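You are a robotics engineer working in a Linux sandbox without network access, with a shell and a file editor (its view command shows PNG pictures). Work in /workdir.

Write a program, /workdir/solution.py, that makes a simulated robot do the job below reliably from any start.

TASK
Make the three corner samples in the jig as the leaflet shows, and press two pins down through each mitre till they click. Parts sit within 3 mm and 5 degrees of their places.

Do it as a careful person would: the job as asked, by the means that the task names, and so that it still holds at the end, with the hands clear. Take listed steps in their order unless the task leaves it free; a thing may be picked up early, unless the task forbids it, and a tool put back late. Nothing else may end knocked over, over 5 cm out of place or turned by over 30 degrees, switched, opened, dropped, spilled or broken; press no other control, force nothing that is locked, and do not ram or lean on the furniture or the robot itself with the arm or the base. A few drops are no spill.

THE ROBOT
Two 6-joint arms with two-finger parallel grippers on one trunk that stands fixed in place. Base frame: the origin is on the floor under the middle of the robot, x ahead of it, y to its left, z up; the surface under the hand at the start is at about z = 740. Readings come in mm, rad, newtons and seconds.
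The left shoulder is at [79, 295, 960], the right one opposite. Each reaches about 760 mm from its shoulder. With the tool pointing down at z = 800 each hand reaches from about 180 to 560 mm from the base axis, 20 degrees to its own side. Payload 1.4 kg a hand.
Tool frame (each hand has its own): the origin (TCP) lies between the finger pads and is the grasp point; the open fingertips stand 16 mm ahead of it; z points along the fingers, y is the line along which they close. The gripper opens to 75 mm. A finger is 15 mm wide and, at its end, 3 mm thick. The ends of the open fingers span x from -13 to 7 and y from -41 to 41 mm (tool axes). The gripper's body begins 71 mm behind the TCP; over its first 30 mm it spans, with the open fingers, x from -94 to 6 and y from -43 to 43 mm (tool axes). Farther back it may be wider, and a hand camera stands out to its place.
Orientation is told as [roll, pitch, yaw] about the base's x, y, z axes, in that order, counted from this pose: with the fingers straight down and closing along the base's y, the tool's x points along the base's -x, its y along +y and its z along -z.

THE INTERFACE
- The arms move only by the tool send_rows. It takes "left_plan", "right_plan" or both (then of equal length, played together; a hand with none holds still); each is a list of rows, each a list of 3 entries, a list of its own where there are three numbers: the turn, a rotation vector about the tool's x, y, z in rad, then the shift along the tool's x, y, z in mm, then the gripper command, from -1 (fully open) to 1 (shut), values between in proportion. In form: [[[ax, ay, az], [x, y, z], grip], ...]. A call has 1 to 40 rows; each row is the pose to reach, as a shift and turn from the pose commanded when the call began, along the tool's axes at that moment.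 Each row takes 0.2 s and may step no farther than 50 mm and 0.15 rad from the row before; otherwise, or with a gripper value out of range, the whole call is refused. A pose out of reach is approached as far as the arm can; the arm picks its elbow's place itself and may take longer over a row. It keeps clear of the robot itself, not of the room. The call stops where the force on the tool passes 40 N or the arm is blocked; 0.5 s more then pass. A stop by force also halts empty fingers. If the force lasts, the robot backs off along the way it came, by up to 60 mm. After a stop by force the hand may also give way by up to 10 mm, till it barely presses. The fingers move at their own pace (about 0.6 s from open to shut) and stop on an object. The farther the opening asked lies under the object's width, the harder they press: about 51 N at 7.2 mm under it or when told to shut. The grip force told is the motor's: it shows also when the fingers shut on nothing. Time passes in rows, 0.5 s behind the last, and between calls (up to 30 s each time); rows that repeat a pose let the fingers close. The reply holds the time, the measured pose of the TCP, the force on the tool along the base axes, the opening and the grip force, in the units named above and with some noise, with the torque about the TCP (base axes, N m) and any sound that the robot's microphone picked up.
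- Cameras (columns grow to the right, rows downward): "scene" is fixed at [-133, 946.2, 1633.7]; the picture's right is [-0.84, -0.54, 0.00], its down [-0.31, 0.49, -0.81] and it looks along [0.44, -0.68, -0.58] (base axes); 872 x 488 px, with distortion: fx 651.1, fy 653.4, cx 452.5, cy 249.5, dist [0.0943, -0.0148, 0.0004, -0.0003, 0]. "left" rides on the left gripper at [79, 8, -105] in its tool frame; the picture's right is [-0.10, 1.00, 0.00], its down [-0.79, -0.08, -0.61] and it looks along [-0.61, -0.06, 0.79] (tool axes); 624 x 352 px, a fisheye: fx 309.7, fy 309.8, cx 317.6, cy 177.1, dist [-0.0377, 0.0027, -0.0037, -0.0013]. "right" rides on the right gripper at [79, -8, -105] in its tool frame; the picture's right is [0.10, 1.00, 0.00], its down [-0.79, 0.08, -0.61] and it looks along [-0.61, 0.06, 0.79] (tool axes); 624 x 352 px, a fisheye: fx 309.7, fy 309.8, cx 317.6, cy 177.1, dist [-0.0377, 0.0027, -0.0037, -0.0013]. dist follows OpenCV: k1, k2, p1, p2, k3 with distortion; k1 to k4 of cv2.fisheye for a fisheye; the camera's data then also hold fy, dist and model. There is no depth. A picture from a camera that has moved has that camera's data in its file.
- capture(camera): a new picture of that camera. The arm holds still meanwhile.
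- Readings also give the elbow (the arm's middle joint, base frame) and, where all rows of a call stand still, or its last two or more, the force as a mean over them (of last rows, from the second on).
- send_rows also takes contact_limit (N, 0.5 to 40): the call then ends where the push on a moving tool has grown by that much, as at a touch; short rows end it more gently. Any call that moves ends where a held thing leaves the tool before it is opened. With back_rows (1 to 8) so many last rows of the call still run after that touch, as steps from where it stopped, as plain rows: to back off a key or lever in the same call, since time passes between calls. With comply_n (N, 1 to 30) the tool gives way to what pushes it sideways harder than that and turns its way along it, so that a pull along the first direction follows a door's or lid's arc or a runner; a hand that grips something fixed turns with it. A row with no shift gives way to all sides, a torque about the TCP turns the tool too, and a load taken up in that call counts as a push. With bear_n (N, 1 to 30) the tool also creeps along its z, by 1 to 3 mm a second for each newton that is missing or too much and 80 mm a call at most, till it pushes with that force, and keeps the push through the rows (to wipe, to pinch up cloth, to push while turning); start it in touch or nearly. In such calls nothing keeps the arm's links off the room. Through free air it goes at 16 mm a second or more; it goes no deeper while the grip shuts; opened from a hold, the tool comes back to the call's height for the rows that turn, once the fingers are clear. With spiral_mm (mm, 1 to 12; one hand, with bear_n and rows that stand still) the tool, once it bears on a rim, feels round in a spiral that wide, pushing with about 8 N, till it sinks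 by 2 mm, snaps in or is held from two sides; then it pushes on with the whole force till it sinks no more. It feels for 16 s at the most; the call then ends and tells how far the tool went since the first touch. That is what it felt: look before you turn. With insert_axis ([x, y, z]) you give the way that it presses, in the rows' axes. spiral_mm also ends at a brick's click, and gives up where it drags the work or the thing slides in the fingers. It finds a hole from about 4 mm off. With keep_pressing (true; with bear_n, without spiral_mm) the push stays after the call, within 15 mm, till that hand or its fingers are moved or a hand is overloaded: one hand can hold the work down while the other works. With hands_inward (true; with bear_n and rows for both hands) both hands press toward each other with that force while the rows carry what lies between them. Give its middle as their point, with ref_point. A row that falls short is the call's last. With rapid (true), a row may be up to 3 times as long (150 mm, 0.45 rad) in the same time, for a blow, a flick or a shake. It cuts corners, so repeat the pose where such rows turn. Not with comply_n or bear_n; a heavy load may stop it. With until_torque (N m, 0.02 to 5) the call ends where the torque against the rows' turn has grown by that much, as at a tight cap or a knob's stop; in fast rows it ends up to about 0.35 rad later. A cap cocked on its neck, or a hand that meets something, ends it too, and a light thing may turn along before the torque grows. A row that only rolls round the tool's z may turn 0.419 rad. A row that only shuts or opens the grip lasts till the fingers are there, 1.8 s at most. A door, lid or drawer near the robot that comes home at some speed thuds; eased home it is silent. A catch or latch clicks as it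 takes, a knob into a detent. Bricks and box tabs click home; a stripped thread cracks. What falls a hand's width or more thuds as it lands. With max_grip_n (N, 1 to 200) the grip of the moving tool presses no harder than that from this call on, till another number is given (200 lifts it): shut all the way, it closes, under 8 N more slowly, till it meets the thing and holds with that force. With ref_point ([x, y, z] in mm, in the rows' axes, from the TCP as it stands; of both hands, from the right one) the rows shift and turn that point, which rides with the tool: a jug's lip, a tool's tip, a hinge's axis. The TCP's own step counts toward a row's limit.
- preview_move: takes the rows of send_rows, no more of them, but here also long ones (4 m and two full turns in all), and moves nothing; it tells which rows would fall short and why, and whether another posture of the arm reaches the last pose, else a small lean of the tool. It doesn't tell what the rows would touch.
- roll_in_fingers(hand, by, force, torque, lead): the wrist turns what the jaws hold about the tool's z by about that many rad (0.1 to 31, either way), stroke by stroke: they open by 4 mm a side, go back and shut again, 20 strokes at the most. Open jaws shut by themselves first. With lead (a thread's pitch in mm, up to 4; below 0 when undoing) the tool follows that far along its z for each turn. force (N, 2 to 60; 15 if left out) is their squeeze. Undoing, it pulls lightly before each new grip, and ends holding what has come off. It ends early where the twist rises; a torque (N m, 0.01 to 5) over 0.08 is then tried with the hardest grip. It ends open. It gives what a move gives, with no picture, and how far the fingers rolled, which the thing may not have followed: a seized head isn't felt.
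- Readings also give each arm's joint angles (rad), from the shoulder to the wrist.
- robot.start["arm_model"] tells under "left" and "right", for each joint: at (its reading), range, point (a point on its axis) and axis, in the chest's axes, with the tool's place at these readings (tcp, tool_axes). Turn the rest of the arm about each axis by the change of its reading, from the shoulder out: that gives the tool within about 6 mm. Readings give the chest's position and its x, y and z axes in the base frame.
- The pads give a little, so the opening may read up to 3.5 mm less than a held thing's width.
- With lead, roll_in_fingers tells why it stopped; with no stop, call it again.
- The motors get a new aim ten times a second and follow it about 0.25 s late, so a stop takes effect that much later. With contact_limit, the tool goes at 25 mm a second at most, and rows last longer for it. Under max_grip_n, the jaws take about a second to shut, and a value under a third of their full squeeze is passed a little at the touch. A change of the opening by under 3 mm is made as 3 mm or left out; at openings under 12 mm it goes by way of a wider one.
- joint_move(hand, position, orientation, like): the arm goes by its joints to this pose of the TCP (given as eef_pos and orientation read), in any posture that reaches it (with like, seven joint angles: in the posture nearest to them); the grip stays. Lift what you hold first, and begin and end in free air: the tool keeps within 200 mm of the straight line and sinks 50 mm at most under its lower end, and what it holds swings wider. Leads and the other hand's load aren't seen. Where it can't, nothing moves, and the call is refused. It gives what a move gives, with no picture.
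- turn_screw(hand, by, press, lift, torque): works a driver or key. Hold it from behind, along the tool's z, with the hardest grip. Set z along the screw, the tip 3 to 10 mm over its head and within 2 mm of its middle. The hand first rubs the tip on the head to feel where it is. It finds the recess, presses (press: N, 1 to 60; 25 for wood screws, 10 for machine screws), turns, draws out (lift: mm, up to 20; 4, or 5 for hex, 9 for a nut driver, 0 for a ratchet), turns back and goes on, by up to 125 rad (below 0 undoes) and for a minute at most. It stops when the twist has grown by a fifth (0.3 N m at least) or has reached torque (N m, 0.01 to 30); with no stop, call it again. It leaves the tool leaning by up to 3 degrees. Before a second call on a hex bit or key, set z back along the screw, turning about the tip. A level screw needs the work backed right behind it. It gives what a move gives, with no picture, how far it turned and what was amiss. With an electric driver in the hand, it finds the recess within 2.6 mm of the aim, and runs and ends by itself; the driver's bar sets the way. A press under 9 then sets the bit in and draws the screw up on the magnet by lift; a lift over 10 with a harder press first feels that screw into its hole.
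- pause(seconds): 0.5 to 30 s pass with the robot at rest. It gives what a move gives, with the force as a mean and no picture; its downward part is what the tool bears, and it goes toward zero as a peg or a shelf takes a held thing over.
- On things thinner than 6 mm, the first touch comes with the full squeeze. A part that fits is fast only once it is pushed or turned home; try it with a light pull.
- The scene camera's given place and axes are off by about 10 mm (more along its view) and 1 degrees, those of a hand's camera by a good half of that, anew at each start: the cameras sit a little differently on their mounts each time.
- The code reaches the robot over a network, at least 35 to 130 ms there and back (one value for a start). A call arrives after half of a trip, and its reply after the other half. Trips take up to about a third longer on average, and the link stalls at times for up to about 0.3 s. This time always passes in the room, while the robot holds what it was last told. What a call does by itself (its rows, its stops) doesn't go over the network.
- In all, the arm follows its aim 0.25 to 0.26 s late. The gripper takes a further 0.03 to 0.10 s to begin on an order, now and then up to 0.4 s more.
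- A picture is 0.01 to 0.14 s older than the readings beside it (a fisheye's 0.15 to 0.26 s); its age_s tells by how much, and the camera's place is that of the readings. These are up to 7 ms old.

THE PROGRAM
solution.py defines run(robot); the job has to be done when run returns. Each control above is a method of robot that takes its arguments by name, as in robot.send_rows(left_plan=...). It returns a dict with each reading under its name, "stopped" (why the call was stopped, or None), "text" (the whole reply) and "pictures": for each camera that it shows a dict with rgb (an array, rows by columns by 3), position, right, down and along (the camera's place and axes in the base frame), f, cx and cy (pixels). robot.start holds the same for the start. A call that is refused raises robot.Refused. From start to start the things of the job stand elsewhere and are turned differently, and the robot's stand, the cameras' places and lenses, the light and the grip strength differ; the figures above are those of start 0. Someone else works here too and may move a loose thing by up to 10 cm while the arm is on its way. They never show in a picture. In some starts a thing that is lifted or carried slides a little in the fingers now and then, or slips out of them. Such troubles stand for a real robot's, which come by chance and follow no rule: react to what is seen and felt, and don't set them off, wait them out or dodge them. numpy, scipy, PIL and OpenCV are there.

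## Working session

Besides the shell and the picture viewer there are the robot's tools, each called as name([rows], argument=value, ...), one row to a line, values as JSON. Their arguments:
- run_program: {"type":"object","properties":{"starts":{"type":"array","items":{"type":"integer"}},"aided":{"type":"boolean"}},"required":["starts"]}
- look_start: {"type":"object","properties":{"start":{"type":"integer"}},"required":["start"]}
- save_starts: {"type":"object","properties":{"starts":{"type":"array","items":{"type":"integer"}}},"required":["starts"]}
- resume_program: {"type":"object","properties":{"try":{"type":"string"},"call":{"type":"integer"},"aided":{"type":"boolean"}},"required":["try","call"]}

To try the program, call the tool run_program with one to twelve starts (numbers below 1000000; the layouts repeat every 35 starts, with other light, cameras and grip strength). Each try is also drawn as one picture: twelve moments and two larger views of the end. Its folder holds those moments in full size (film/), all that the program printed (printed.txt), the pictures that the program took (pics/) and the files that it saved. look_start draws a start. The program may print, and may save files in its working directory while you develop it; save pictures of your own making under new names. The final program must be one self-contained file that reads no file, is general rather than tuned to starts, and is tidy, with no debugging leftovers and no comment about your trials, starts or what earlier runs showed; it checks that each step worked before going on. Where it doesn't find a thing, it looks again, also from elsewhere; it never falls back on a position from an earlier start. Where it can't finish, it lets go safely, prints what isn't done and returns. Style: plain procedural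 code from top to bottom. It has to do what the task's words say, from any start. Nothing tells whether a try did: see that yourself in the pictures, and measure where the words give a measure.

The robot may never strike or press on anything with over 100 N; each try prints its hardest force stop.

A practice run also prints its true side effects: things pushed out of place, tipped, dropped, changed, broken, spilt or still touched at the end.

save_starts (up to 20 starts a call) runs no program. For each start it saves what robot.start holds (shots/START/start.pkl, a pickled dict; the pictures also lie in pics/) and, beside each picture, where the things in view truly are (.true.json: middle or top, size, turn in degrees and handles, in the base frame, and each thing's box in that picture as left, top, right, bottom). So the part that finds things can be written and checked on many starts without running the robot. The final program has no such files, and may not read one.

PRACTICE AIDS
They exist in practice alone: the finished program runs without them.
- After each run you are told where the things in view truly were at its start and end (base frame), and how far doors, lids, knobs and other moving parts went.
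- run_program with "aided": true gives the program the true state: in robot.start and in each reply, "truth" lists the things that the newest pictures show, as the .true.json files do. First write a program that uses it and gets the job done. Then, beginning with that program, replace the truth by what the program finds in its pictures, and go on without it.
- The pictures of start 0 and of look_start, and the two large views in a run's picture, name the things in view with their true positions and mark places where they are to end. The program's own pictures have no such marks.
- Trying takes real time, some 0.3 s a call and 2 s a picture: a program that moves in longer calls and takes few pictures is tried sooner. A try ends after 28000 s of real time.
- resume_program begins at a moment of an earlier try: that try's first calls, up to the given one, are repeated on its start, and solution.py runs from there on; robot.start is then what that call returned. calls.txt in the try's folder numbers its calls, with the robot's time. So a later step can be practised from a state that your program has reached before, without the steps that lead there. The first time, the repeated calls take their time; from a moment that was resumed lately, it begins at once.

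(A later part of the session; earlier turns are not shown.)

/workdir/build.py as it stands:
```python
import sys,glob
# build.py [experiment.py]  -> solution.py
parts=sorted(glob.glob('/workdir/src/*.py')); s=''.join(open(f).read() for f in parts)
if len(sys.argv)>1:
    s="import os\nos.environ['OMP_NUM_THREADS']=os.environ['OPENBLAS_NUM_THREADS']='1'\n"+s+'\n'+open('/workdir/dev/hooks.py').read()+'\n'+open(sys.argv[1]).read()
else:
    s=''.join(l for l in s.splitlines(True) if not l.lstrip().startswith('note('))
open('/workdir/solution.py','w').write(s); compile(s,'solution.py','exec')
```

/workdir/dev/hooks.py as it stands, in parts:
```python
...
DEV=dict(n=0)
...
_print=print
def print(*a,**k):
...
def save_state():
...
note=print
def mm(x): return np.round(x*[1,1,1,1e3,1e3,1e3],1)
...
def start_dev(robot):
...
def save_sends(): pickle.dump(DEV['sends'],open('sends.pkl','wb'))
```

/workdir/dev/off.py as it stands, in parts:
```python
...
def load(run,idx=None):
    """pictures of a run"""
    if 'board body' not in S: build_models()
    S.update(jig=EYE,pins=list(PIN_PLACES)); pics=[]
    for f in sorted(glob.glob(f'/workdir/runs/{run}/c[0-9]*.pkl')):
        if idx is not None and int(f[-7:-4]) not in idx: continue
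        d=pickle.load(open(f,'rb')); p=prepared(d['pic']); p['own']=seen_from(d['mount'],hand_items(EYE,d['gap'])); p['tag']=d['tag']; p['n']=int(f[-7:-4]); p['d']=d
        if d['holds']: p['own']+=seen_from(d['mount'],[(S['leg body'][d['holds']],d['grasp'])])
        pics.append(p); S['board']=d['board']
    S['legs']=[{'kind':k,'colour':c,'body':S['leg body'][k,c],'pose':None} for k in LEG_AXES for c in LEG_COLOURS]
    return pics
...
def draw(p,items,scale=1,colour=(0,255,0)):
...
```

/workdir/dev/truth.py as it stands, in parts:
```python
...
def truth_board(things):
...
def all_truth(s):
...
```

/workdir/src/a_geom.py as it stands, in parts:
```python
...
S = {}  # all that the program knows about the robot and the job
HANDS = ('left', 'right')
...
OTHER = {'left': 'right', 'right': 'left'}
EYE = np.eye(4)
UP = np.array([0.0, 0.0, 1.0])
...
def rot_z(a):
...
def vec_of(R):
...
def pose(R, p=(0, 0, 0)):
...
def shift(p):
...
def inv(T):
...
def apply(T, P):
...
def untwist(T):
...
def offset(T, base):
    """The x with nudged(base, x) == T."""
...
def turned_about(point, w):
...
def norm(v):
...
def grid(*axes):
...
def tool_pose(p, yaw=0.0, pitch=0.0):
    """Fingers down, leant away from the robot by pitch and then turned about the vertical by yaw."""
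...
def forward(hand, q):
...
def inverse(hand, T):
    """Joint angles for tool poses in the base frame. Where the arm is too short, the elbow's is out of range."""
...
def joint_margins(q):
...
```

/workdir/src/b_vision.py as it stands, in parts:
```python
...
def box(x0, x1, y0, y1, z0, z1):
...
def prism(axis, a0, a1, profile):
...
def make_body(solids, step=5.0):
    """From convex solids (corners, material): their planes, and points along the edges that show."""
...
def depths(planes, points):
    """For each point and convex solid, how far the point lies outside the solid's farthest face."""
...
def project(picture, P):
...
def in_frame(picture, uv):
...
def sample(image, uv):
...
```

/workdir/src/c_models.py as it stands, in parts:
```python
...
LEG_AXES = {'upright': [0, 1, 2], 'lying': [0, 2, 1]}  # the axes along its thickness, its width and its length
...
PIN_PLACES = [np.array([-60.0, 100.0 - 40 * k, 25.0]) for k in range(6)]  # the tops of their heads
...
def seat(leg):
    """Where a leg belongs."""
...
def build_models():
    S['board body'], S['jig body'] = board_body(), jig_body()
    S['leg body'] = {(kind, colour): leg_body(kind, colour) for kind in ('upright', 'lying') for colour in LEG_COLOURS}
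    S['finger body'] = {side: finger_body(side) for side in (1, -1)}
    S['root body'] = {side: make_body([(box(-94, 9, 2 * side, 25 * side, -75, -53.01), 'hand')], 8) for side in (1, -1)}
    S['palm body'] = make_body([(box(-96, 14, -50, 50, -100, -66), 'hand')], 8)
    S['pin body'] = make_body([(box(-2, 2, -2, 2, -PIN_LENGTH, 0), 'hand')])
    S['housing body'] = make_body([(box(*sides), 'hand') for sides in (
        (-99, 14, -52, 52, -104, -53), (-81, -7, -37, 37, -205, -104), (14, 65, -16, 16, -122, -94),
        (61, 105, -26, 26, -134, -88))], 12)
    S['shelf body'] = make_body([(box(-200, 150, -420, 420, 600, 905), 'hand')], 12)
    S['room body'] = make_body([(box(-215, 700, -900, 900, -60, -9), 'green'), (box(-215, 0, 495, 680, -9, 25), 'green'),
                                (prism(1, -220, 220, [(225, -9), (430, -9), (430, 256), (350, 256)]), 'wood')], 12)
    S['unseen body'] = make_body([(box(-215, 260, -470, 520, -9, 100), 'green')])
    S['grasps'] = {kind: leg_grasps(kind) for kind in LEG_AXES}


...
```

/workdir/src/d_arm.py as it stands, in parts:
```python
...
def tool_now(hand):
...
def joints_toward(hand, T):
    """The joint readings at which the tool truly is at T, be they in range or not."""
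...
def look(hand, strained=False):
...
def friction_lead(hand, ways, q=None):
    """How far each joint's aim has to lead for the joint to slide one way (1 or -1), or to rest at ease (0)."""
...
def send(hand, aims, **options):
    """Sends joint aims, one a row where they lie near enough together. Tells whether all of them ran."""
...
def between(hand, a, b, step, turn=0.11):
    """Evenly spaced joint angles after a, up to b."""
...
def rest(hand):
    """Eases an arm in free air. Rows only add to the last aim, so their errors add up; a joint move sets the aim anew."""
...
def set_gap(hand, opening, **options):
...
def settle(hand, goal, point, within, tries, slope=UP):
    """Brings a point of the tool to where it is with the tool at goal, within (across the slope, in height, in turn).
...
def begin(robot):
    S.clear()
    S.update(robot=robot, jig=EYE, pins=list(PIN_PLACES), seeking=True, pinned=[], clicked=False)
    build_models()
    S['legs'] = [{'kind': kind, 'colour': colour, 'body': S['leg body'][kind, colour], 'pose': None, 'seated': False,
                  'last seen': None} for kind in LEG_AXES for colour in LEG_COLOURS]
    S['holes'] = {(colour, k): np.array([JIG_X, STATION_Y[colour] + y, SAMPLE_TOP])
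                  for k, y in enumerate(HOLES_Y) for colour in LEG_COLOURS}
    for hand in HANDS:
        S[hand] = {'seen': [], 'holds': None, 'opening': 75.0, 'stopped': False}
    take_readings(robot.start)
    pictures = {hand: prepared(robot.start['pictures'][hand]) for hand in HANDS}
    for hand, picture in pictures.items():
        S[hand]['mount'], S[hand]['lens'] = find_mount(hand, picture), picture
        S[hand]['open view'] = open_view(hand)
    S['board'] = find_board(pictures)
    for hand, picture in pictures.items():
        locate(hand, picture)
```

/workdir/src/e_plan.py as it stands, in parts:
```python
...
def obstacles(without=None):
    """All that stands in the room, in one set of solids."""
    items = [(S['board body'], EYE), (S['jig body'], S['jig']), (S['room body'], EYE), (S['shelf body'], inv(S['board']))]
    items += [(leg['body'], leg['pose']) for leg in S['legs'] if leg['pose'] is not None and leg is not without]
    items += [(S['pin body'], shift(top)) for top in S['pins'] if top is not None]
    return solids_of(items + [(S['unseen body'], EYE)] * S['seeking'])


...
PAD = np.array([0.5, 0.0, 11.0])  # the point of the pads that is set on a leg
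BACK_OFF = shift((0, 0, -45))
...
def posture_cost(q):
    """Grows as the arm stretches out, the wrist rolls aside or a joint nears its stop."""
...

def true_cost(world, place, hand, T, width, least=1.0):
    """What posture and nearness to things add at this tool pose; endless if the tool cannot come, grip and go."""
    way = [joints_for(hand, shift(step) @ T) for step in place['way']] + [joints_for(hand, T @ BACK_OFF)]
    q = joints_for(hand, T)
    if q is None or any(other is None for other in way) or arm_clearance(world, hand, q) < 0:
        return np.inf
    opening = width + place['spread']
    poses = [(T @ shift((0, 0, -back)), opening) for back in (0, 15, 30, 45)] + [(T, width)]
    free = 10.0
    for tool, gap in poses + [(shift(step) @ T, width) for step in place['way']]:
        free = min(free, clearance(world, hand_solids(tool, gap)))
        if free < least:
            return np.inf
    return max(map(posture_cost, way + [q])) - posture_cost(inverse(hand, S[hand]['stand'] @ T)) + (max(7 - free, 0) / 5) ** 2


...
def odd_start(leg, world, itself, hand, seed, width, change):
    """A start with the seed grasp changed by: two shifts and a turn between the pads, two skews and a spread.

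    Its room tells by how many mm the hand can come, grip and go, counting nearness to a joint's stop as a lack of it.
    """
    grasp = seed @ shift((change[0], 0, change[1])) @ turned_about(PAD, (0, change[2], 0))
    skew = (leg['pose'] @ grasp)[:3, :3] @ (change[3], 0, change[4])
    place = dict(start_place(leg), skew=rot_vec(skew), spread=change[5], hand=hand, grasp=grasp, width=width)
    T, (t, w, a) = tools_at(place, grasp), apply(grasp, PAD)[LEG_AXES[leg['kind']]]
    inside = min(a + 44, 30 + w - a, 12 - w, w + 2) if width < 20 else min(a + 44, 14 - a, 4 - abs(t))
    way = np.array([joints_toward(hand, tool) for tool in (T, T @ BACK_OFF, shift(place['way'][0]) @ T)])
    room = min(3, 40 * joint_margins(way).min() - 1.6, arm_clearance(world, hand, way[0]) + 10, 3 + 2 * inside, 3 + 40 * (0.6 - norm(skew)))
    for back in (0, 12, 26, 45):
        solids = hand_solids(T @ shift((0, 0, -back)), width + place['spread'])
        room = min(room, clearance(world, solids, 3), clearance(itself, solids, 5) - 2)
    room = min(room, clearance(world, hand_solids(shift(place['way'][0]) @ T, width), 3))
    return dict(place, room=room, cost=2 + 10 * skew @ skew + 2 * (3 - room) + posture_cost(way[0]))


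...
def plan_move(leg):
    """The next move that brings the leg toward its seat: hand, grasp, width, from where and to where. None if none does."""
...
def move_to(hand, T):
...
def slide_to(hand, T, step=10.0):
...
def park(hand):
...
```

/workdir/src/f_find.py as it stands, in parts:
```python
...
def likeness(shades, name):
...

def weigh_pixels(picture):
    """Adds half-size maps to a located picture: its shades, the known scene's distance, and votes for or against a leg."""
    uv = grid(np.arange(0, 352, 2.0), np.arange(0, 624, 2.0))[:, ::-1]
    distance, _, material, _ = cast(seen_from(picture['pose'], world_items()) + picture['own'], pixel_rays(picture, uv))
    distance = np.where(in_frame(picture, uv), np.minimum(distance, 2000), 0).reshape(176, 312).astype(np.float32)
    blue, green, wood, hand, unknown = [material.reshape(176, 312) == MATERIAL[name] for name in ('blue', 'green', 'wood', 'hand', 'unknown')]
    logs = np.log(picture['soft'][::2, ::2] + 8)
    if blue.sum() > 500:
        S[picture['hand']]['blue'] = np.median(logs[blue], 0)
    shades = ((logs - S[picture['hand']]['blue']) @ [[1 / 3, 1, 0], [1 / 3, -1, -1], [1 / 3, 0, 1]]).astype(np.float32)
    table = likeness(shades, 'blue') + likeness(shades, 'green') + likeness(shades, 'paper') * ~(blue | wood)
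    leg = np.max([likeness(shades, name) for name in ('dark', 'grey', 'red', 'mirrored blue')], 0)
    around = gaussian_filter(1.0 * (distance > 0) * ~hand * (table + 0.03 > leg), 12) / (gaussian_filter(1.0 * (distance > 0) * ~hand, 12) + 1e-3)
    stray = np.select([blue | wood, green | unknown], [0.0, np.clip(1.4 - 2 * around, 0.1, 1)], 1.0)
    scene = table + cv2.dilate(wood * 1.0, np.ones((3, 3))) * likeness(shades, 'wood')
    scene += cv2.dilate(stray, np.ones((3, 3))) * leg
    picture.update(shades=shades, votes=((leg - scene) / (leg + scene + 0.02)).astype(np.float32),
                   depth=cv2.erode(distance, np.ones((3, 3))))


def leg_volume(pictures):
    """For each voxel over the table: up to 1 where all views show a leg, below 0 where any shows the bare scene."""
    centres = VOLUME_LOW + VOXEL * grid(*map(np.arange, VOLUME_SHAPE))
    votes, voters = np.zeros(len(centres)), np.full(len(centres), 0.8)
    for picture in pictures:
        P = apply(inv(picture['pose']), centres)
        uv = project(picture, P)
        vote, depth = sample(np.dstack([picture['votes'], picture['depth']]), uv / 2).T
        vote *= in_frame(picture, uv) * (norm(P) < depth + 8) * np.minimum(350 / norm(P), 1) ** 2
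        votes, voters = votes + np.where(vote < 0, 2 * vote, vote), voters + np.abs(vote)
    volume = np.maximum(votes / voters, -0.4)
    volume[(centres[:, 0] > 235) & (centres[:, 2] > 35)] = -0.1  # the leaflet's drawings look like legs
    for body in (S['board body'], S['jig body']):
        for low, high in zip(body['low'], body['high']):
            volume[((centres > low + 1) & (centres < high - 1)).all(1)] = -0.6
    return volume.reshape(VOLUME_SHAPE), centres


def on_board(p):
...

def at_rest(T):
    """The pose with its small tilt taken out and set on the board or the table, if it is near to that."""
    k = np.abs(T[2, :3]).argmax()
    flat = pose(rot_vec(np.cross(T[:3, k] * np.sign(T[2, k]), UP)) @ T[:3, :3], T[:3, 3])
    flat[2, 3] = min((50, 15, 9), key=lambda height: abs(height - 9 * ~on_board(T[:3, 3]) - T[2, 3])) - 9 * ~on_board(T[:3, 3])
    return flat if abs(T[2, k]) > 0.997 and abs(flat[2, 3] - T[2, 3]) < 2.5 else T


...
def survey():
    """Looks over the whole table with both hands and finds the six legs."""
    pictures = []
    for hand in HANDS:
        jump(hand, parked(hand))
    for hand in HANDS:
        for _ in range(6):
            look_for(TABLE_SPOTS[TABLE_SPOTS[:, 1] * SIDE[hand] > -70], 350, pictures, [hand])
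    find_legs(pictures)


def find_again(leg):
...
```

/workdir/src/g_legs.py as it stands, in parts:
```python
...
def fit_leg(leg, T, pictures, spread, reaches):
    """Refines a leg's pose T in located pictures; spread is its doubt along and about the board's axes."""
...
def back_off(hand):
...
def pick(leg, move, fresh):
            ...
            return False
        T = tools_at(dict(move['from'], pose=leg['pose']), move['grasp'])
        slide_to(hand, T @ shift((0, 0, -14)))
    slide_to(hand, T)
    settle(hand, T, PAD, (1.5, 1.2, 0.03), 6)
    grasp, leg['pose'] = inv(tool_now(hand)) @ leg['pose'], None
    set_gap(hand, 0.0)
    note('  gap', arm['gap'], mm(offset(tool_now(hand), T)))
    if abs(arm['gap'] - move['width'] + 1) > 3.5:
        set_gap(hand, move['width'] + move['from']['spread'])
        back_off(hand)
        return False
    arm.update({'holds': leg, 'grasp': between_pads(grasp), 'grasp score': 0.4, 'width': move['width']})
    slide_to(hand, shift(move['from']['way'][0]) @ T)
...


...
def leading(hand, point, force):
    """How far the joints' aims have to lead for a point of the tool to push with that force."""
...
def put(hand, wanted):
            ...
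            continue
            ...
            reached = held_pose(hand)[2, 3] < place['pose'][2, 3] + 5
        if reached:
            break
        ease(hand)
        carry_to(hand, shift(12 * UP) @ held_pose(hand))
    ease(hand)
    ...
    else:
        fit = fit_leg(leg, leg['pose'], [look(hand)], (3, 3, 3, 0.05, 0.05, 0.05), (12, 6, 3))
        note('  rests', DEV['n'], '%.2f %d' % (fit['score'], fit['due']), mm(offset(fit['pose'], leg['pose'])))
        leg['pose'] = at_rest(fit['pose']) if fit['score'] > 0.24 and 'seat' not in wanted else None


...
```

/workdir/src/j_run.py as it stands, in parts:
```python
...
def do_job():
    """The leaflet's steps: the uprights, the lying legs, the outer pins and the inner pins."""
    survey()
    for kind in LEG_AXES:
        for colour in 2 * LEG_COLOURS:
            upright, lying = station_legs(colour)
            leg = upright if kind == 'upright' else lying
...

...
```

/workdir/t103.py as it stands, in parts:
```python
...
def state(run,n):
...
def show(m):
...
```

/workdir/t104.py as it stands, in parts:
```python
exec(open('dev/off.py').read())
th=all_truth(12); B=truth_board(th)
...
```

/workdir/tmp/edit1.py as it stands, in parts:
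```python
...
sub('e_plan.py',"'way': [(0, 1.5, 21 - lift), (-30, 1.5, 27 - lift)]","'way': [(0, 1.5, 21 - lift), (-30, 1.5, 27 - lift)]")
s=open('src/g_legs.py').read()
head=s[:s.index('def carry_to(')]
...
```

```bash
cd /workdir; cat > tmp/ed.py <<'E'
import sys; sys.path.insert(0,'dev'); from sub import sub
f='src/c_models.py'
sub(f,"""    S['room body'] = make_body([(box(-215, 700, -900, 900, -60, -9), 'green'), (box(-215, 0, 495, 680, -9, 25), 'green'),
                                (prism(1, -220, 220, [(225, -9), (430, -9), (430, 256), (350, 256)]), 'wood')], 12)
""","""    S['room body'] = make_body([(box(-215, 700, -900, 900, -60, -9), 'green'), (box(-215, 0, 495, 680, -9, 25), 'hand')], 12)
    S['leaflet body'] = make_body([(prism(1, -212, 212, [(0, -9), (193, -9), (193, 256), (128, 256)]), 'hand')], 12)
""")
f='src/e_plan.py'
sub(f,"""    items = [(S['board body'], EYE), (S['jig body'], S['jig']), (S['room body'], EYE), (S['shelf body'], inv(S['board']))]
""","""    items = [(S['board body'], EYE), (S['jig body'], S['jig']), (S['room body'], EYE), (S['leaflet body'], S['leaflet']),
             (S['shelf body'], inv(S['board']))]
""")
f='src/d_arm.py'
sub(f,"S.update(robot=robot, jig=EYE, pins=list(PIN_PLACES), seeking=True, pinned=[], clicked=False)",
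      "S.update(robot=robot, jig=EYE, leaflet=shift((215, 0, 0)), pins=list(PIN_PLACES), seeking=True, pinned=[], clicked=False)")
f='src/f_find.py'
sub(f,"""    volume[(centres[:, 0] > 235) & (centres[:, 2] > 35)] = -0.1  # the leaflet's drawings look like legs
""","""    volume[depths(S['leaflet body']['planes'], apply(inv(S['leaflet']), centres))[:, 0] < 0] = -0.3
""")
sub(f,"""def leg_volume(pictures):""",'''def find_leaflet(pictures):
    """Places the leaflet's stand where no picture shows the table's green."""
    cells, green = grid(np.arange(150, 330, 2.0), np.arange(-400, 400, 2.0), [-9]), []
    for picture in pictures:
        P = apply(inv(picture['pose']), cells)
        uv = project(picture, P)
        shown = in_frame(picture, uv) & (sample(picture['depth'], uv / 2) > 0.93 * norm(P)) & (norm(P) < 600)
        green.append(shown * (2.0 * (likeness(sample(picture['shades'], uv / 2), 'green') > 0.15) - 1) * (300 / norm(P)) ** 2)
    green = np.tanh(2 * np.sum(green, 0)).reshape(90, 400).astype(np.float32)
    spots = grid(np.arange(-15, 40, 3.0), np.arange(-237, 238, 6.0))
    due = np.where((spots[:, 0] > -1) & (np.abs(spots[:, 1]) < 210), -1, 1) * np.where(np.abs(spots[:, 0]) < 16, 1, 0.4)
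    best = np.array([225.0, 0.0, 0.0])
    for reach in ((48, 140, 0.28), (8, 20, 0.05)):
        tries = best + grid(*[np.linspace(-r, r, 15) for r in reach])
        best = tries[np.argmax([sample(green, ((spots @ rot_z(-yaw)[:2, :2] + (x - 150, y + 400)) / 2)[:, ::-1]) @ due for x, y, yaw in tries])]
    S['leaflet'] = pose(rot_z(best[2]), (best[0], best[1], 0))


def leg_volume(pictures):''')
sub(f,"""        weigh_pixels(picture)
    (volume""","""        weigh_pixels(picture)
    (volume""")
sub(f,"""350, pictures, [hand])
""","""350, pictures, [hand])
            weigh_pixels(pictures[-1])
    find_leaflet(pictures)
""")
sub('dev/off.py',"S.update(jig=EYE,pins=list(PIN_PLACES)); pics=[]","S.update(jig=EYE,pins=list(PIN_PLACES),leaflet=shift((215,0,0)),blocked=[]); pics=[]")
E
python tmp/ed.py; cat > t105.py <<'E'
exec(open('dev/off.py').read())
ims=[]
for run in sys.argv[1:]:
    pics=load(run,range(3,15))
    for h in HANDS: S[h]={'holds':None}
    for p in pics: weigh_pixels(p)
    t=time.time(); find_leaflet(pics); L=S['leaflet']; th=all_truth(int(run.split('start')[1])%35); B=truth_board(th)
    print(run,L[:2,3],'yaw %.0f'%np.degrees(vec_of(L[:3,:3])[2]),'centre',apply(L,(96.5,0,124)).round(),[(apply(inv(B),t['centre']).round(),t['yaw']+90) for t in th if t['name']=='leaflet'],'%.1fs'%(time.time()-t))
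    P=apply(L,(0,0,60)); sc=[(norm(project(p,apply(inv(p['pose']),P))-[312,176])+norm(apply(inv(p['pose']),P))*0.3) for p in pics]; p=pics[int(np.argmin(sc))]
    ims.append(draw(p,[(S['leaflet body'],L),(S['jig body'],EYE)],0.8,(0,0,255))[::-1,::-1])
ims+=[ims[0]*0]*(-len(ims)%3); cv2.imwrite('tmp/o.png',np.vstack([np.hstack(ims[k:k+3]) for k in range(0,len(ims),3)]))
E
python t105.py 038_start2{12,11,03,05,07,06} 033_start190 039_start233 027_start152
```

```text
038_start212 [233.  60.] yaw -5 centre [329.  52. 124.] [] 0.3s
038_start211 [228.43 -17.14] yaw 10 centre [324.  -1. 124.] [] 0.3s
038_start203 [225.  80.] yaw 11 centre [320.  98. 124.] [(array([317., 101., 124.]), 11.0)] 0.3s
038_start205 [193.   -54.29] yaw 2 centre [289. -51. 124.] [(array([287., -50., 124.]), 2.0)] 0.3s
038_start207 [228.43   8.57] yaw -7 centre [324.  -3. 124.] [(array([322.,  -2., 124.]), -7.0)] 0.3s
038_start206 [204.43  22.86] yaw 3 centre [301.  27. 124.] [] 0.3s
033_start190 [241.   0.] yaw -10 centre [336. -16. 124.] [(array([334., -14., 124.]), -10.0)] 0.3s
039_start233 [234.14 -31.43] yaw -11 centre [329. -50. 124.] [(array([327., -50., 124.]), -11.0)] 0.3s
027_start152 [230.71  57.14] yaw 5 centre [327.  66. 124.] [] 0.3s
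```

View /workdir/tmp/o.png

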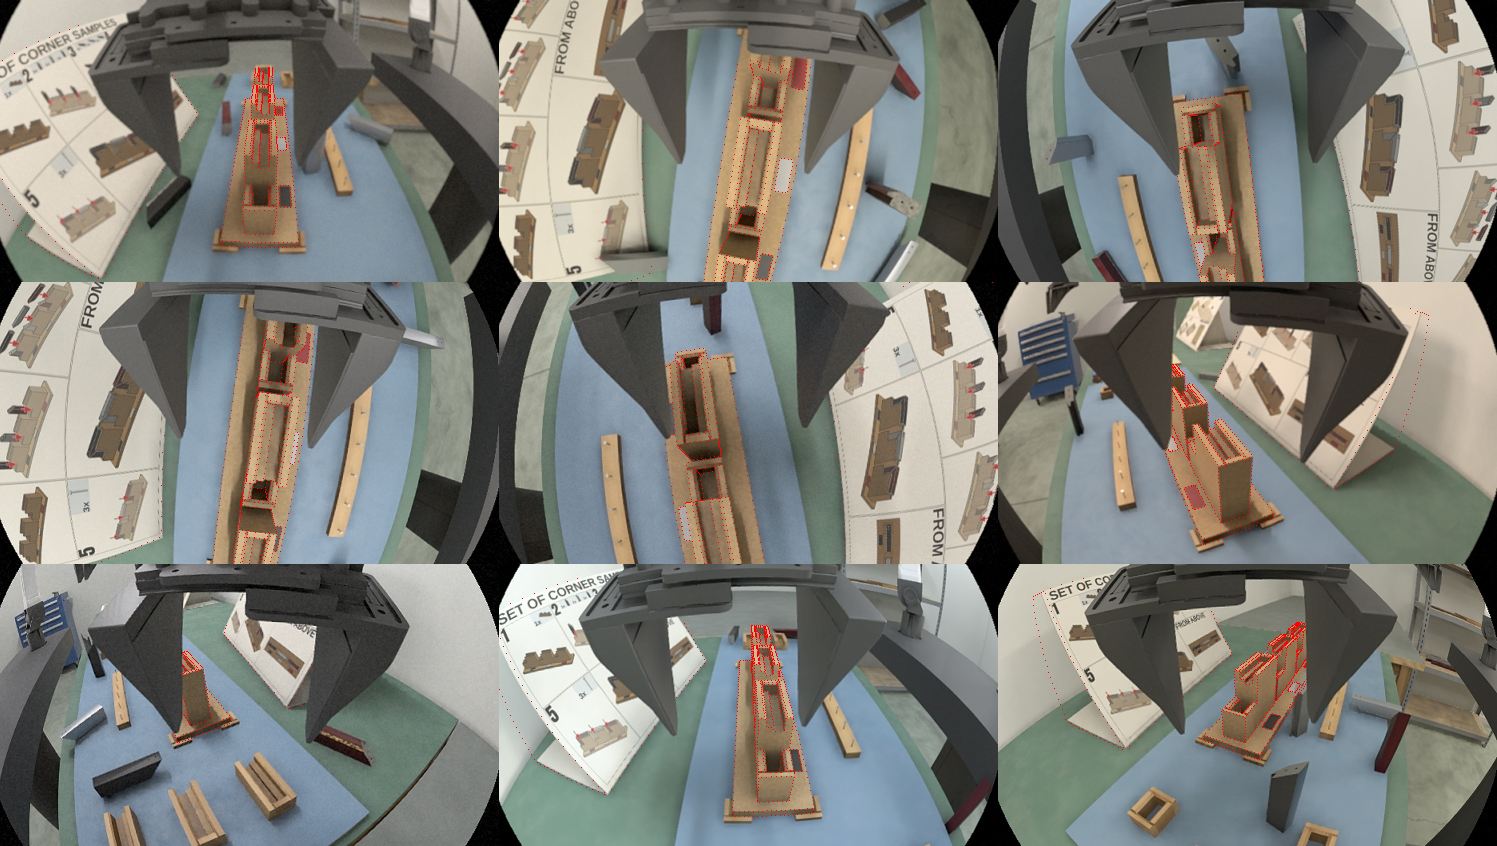

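```bash
cd /workdir; ls runs/038_start212 | grep -v '^c[0-9]'; grep -n '' runs/038_start212/calls.txt | sed -n '1,3p;95,125p' | cut -c1-200; cat > t106.py <<'E'
exec(open('t103.py').read().split("if __name__")[0])
p=state('038_start212',27); d=p['d']; print(p['tool'],d['q'],joint_margins(d['q']))
leg=S['legs'][2]; print(leg['pose'])
sends=pickle.load(open('runs/038_start212/sends.pkl','rb')) if os.path.exists('runs/038_start212/sends.pkl') else []
for s in sends:
    if s[7] in (26,27): print(s[1],s[2],(inv(S['board'])@forward(s[0],s[5]))[:3,3],(inv(S['board'])@forward(s[0],s[6]))[:3,3],s[9])
E
python t106.py
```

```text
S.pkl
calls.txt
film
film.png
log.txt
pics
printed.txt
sends.pkl
solution.py
1:1 4.0 s joint_move
2:2 5.5 s joint_move
3:3 9.4 s send_rows
95:95 223.0 s joint_move
96:96 223.1 s capture
97:97 224.8 s send_rows
98:98 224.9 s capture
99:99 226.4 s send_rows
100:100 227.6 s send_rows
101:101 228.4 s send_rows
102:102 229.6 s send_rows
103:103 231.4 s send_rows
104:104 233.3 s send_rows
105:105 235.2 s send_rows
106:106 236.8 s send_rows
107:107 237.6 s joint_move
108:108 244.1 s send_rows
109:109 244.9 s joint_move
110:110 245.0 s capture
111:111 251.0 s send_rows
112:112 251.8 s joint_move
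113:113 251.9 s capture
114:114 258.1 s send_rows
115:115 258.9 s joint_move
116:116 264.8 s send_rows
117:117 265.6 s joint_move
118:118 265.7 s capture
119:119 268.1 s send_rows
120:120 268.9 s joint_move
121:121 269.1 s capture
122:122 302.0 s send_rows
123:123 302.9 s joint_move
124:124 307.7 s send_rows
125:125 308.6 s joint_move
[[ -0.21  -0.9    0.37 182.77]
 [ -0.74   0.39   0.54  95.18]
 [ -0.63  -0.17  -0.76  22.93]
 [  0.     0.     0.     1.  ]] [ 0.49  1.26  0.76  0.45  1.29 -0.67] [2.52 0.79 0.36 1.08 1.26 1.39]
[[ -0.    -0.92   0.39 201.93]
 [  0.     0.39   0.92 125.33]
 [ -1.     0.     0.    -0.44]
 [  0.     0.     0.     1.  ]]
follow 5 [190.    97.03  17.26] [192.58  94.9   25.7 ] [-1.8 -2.1  0.2]
follow 2 [193.96 102.47  19.64] [197.14  97.73  26.86] [-1.9  0.1  0.3]
follow 3 [195.62 106.65   6.11] [200.93 106.18  17.78] [0.5 0.  0.1]
settle 1 [200.33 101.62  17.35] [200.14 105.01  15.95] [0.2 0.4 0.6]
set_gap 4 [208.53 107.67  38.03] [208.53 107.67  38.03] [-0.06 -0.26  0.98]
set_gap 4 [208.53 107.67  38.03] [209.04 107.91  39.09] [-0.72 -0.29  0.12]
follow 6 [194.25  82.09  84.15] [189.75  84.33  70.64] [ 2.2  1.4 -0.8]
follow 6 [190.5   84.67 169.  ] [190.26  84.56 153.53] [-0.9 -0.5  0.4]
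follow 5 [175.65  77.98 228.64] [177.04  78.61 211.95] [-0.3 -0.4 -1.5]
follow 29 [ 89.63  36.9  179.47] [ 89.97  39.95 174.43] [1.4  0.3  0.04]
```

```bash
cd /workdir; cat > tmp/ed.py <<'E'
import sys; sys.path.insert(0,'dev'); from sub import sub
sub('src/c_models.py',"[(0, -9), (193, -9), (193, 256), (128, 256)]","[(-2, -9), (190, -9), (190, 256), (126, 256)]")
f='src/e_plan.py'
sub(f,"""    inside = min(a + 44, 30 + w - a, 12 - w, w + 2) if width < 20 else min(a + 44, 14 - a, 4 - abs(t))
""","""    x, _, z = apply(inv(T) @ leg['pose'], grid([-0.5], [-15], np.arange(-48, 19, 2))[:, LEG_AXES[leg['kind']]]).T
    on_lip = np.min([16 - z, 6.5 - x, 0.76 * x + 0.65 * (16 - z) + 4.5], 0).max() - 5.5  # else the pad slides up the bevel
    inside = min(a + 44, 30 + w - a, 12 - w, w + 2) if width < 20 else min(a + 44, 14 - a, 5 - abs(t), on_lip)
""")
sub(f,"""    return dict(place, room=room, cost=2""","""    room -= 5 * has_failed(T)
    return dict(place, room=room, cost=2""")
sub(f,"""def true_cost(world""",'''def has_failed(T):
    """Tells whether the job has already gone wrong with the tool at about this pose."""
    return any(norm(offset(T, other) / np.repeat([6, 0.12], 3)) < 1 for other in S['failed'])


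def true_cost(world''')
sub(f,"""    return max(map(posture_cost, way + [q])) - posture_cost(inverse(hand, S[hand]['stand'] @ T)) + (max(7 - free, 0) / 5) ** 2
""","""    posture = max(map(posture_cost, way + [q])) - posture_cost(inverse(hand, S[hand]['stand'] @ T))
    return posture + (max(7 - free, 0) / 5) ** 2 + 2 * has_failed(T)
""")
sub('src/d_arm.py',"seeking=True, pinned=[], clicked=False)","seeking=True, pinned=[],\n             failed=[], clicked=False)")
sub('dev/off.py',"blocked=[]","failed=[]")
f='src/f_find.py'
sub(f,"""def at_rest(T):""","""def at_rest(T, near=2.5):""")
sub(f,"abs(flat[2, 3] - T[2, 3]) < 2.5 else T","-near < flat[2, 3] - T[2, 3] < 6 else T")
f='src/g_legs.py'
sub(f,"""        fit = fit_leg(leg, leg['pose'], [look(hand)], (3, 3, 3, 0.05, 0.05, 0.05), (12, 6, 3))
""","""        fit = fit_leg(leg, at_rest(leg['pose'], 6), [look(hand)], (3, 3, 0.5, 0.03, 0.03, 0.05), (12, 6, 3))
""")
sub(f,"""    if abs(arm['gap'] - move['width'] + 1) > 3.5:
""","""    if abs(arm['gap'] - move['width'] + 1) > 3.5:
        S['failed'].append(T)
""")
sub(f,"""        if reached:
            break
""","""        if reached:
            break
        S['failed'].append(tool_now(hand))
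""")
E
python tmp/ed.py; cat > t107.py <<'E'
exec(open('t103.py').read().split("if __name__")[0]); note=print
for run,n,k in [('038_start212',25,2),('038_start212',32,2),('038_start206',14,0),('038_start206',54,1),('038_start211',19,2)]:
    pics=load(run,range(3,15))
    for h in HANDS: S[h]={'holds':None}
    for p in pics: weigh_pixels(p)
    find_leaflet(pics); L=S['leaflet']; state(run,n+(n==14)); S['leaflet']=L
    if '212' in run: S['legs'][0]['pose']=seat(S['legs'][0])
    if '211' in run: k=[i for i,l in enumerate(S['legs']) if l['pose'] is not None and l['pose'][0,3]>190][0]
    leg=S['legs'][k]; print(run,leg['pose'][:3,3].round(),leg['pose'][2,:3]); m=plan_move(leg); print(show(m))
E
python t107.py | sed 's/np.float64//g'
```

```text
038_start212 [202. 125.   0.] [-1.  0.  0.]
  odd 833 [('l', (29.8), (1.4), (0.62), 30), ('r', (29.8), (-1.1), (0.12), 16), ('r', (29.8), (-1.2), (0.13), 18), ('r', (29.8), (-1.2), (0.11), 18), ('r', (29.8), (-1.4), (0.15), 12), ('l', (29.8), (-0.3), (0.59), 22)]
left n2 c17.4 w30 skew10.0 from [199. 130.  10.] [ 0.15 -0.66 -0.73] to [-125.  231.   55.] [ 0.37  0.64 -0.68] rest
038_start212 [223. 121.   0.] [-1. -0.  0.]
  odd 225 [('l', (29.8), (-4.5), (0.35), 11), ('l', (29.8), (-2.8), (0.3), 4), ('l', (29.8), (-4.9), (0.36), 10), ('l', (29.8), (-3.1), (0.3), 2), ('r', (29.8), (-6.7), (0.39), 16), ('l', (29.8), (-5.8), (0.39), 12)]
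None
038_start206 [-121.  501.    5.] [-0.94  0.34  0.06]
  odd 6379 [('l', (29.8), (1.0), (0.27), 13), ('l', (29.8), (0.9), (0.07), 8), ('l', (29.8), (0.5), (0.26), 14), ('l', (29.8), (0.7), (0.13), 10), ('l', (29.8), (0.1), (0.08), 16), ('l', (29.8), (0.6), (0.17), 13)]
left n2 c16.4 w30 skew6.4 from [-130.  465.   14.] [-0.28  0.13 -0.95] to [-86. 168.  21.] [ 0.03 -0.01 -1.  ] rest
038_start206 [222. 293.   0.] [ 1. -0.  0.]
  odd 29 [('l', (29.8), (-2.3), (0.23), 19), ('l', (29.8), (-3.6), (0.3), 17), ('l', (29.8), (-3.6), (0.25), 11), ('l', (29.8), (-5.1), (0.31), 17), ('l', (29.8), (-2.5), (0.16), 13), ('l', (29.8), (-4.0), (0.32), 1)]
None
038_start211 [202. 158.  33.] [ 0.66 -0.01  0.75]
  odd 1136 [('l', (29.8), 3, (0.47), 21), ('l', (29.8), 3, (0.5), 30), ('l', (29.8), (2.6), (0.47), 23), ('l', (29.8), 3, (0.47), 27), ('l', (29.8), (1.4), (0.5), 24), ('l', (29.8), (-0.2), (0.14), 12)]
left n3 c17.3 w30 skew4.2 from [170. 162.  18.] [ 0.56 -0.36 -0.75] to [-13. 269.  24.] [ 0.07  0.13 -0.99] rest
```

```bash
cd /workdir; cat > tmp/ed.py <<'E'
import sys; sys.path.insert(0,'dev'); from sub import sub
f='src/e_plan.py'
sub(f,"""    on_lip = np.min([16 - z, 6.5 - x, 0.76 * x + 0.65 * (16 - z) + 4.5], 0).max() - 5.5  # else the pad slides up the bevel
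""","""    on_lip = np.min([16 - z, 6.5 - x, 0.76 * x + 0.65 * (16 - z) + 4.5], 0).max()
    on_lip -= 5.5 if grasp[0, 2] > 0.2 else 1  # a pad that comes from the front has to get well past the bevel
""")
f='src/g_legs.py'
s=open(f).read()
s+='''

def board_has_moved(change):
    """Takes in the board's new pose, told in its old frame. What lies on the table has stayed behind."""
    S['board'], S['leaflet'] = S['board'] @ change, inv(change) @ S['leaflet']
    for hand in HANDS:
        S[hand]['stand'] = S[hand]['stand'] @ change
    for leg in S['legs']:
        if leg['pose'] is not None and not on_board(leg['pose'][:3, 3]):
            leg['pose'] = inv(change) @ leg['pose']


def draw_board_near():
    """Takes the loose board by its pin strip and draws it a few centimetres nearer."""
    world, place = obstacles(), {'way': [(-40, 0, 0)], 'spread': 14}
    tools = [tool_pose((-59.7, y, 8.5), yaw, pitch) @ shift(-PAD)
             for y, yaw, pitch in grid([0, -40, 40], [np.pi / 2, -np.pi / 2], [-0.3, 0, 0.3, 0.5])]
    choices = [(true_cost(world, dict(place, way=[]), hand, T, 29) + posture_cost(joints_toward(hand, T)) + abs(T[1, 3]) / 40, hand, k)
               for hand in HANDS for k, T in enumerate(tools)]
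    cost, hand, k = min(choices)
    note('draw', cost, hand, tools[k][:3, 3], tools[k][:3, 2])
    if cost == np.inf:
        return
    arm, T = S[hand], tools[k]
    park(OTHER[hand])
    arm['opening'] = 43.0
    move_to(hand, T @ BACK_OFF)
    look(hand)
    slide_to(hand, T)
    settle(hand, T, PAD, (1.5, 1.2, 0.03), 6)
    set_gap(hand, 0.0)
    T, force, come = tool_now(hand), 4.0, 0.0
    while come < 35 and force < 30 and abs(arm['gap'] - 23.5) < 4:
        aim = joints_toward(hand, shift((-come - 3, 0, 0)) @ T) + leading(hand, PAD, (-force, 0, 0))
        if not send(hand, between(hand, arm['aim'], aim + friction_lead(hand, 0), 4)):
            break
        before, come = come, (apply(T, PAD) - apply(tool_now(hand), PAD))[0]
        note('  pull', force, come, mm(offset(tool_now(hand), T)), arm['force'])
        force += 1.5 * (come - before < 2)
    send(hand, between(hand, arm['aim'], arm['q'] + friction_lead(hand, 0), 6))
    board_has_moved(shift((apply(tool_now(hand), PAD) - apply(T, PAD)) * (1, 1, 0)))
    set_gap(hand, 43.0)
    back_off(hand)
    rest(hand)
    for _ in range(2):
        expected = tool_now(hand)
        seen = look(hand, True)['tool']
        change = turned_about(seen[:3, 3], offset(expected, seen)[5] * UP)
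        change = shift((expected - seen)[:3, 3] * (1, 1, 0)) @ change
        note('  moved', mm(untwist(change)), S['board'][:3, 3])
        board_has_moved(change)
'''
open(f,'w').write(s)
sub('src/j_run.py',"""    survey()
""","""    survey()
    if S['board'][0, 3] > 555:
        draw_board_near()
""")
E
python tmp/ed.py; cat exp/full.py; python t107.py | sed 's/np.float64//g' | grep -v odd
```

```text
_run=run
def run(robot):
    start_dev(robot); t=time.time()
    try: _run(robot)
    finally:
        save_state(); save_sends(); _print('seated',[int(l['seated']) for l in S['legs']],'pinned',len(S['pinned']),'t %.0f'%S['reply']['clock'],'pics',DEV['n'],'cpu %.0f real %.0f'%(time.process_time(),time.time()-t))
038_start212 [202. 125.   0.] [-1.  0.  0.]
left n2 c17.4 w30 skew10.0 from [199. 130.  10.] [ 0.15 -0.66 -0.73] to [-125.  231.   55.] [ 0.37  0.64 -0.68] rest
038_start212 [223. 121.   0.] [-1. -0.  0.]
None
038_start206 [-121.  501.    5.] [-0.94  0.34  0.06]
left n2 c16.4 w30 skew6.4 from [-130.  465.   14.] [-0.28  0.13 -0.95] to [-86. 168.  21.] [ 0.03 -0.01 -1.  ] rest
038_start206 [222. 293.   0.] [ 1. -0.  0.]
left n3 c23.6 w30 skew7.9 from [191. 322.  13.] [ 0.62 -0.3  -0.72] to [-107.   41.   21.] [-0.2  -0.63 -0.75] rest
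038_start211 [202. 158.  33.] [ 0.66 -0.01  0.75]
left n3 c17.3 w30 skew4.2 from [170. 162.  18.] [ 0.56 -0.36 -0.75] to [-13. 269.  24.] [ 0.07  0.13 -0.99] rest
```

```bash
cd /workdir; cat > exp/legs.py <<'E'
def run(robot):
    start_dev(robot); t=time.time()
    try:
        begin(robot); S['holes']={}; do_job()
        for hand in HANDS: park(hand)
    finally:
        save_state(); save_sends(); _print('seated',[int(l['seated']) for l in S['legs']],'t %.0f'%S['reply']['clock'],'pics',DEV['n'],'cpu %.0f real %.0f'%(time.process_time(),time.time()-t))
E
python build.py exp/legs.py && python dev/lint.py
```

```text
(no output)
```

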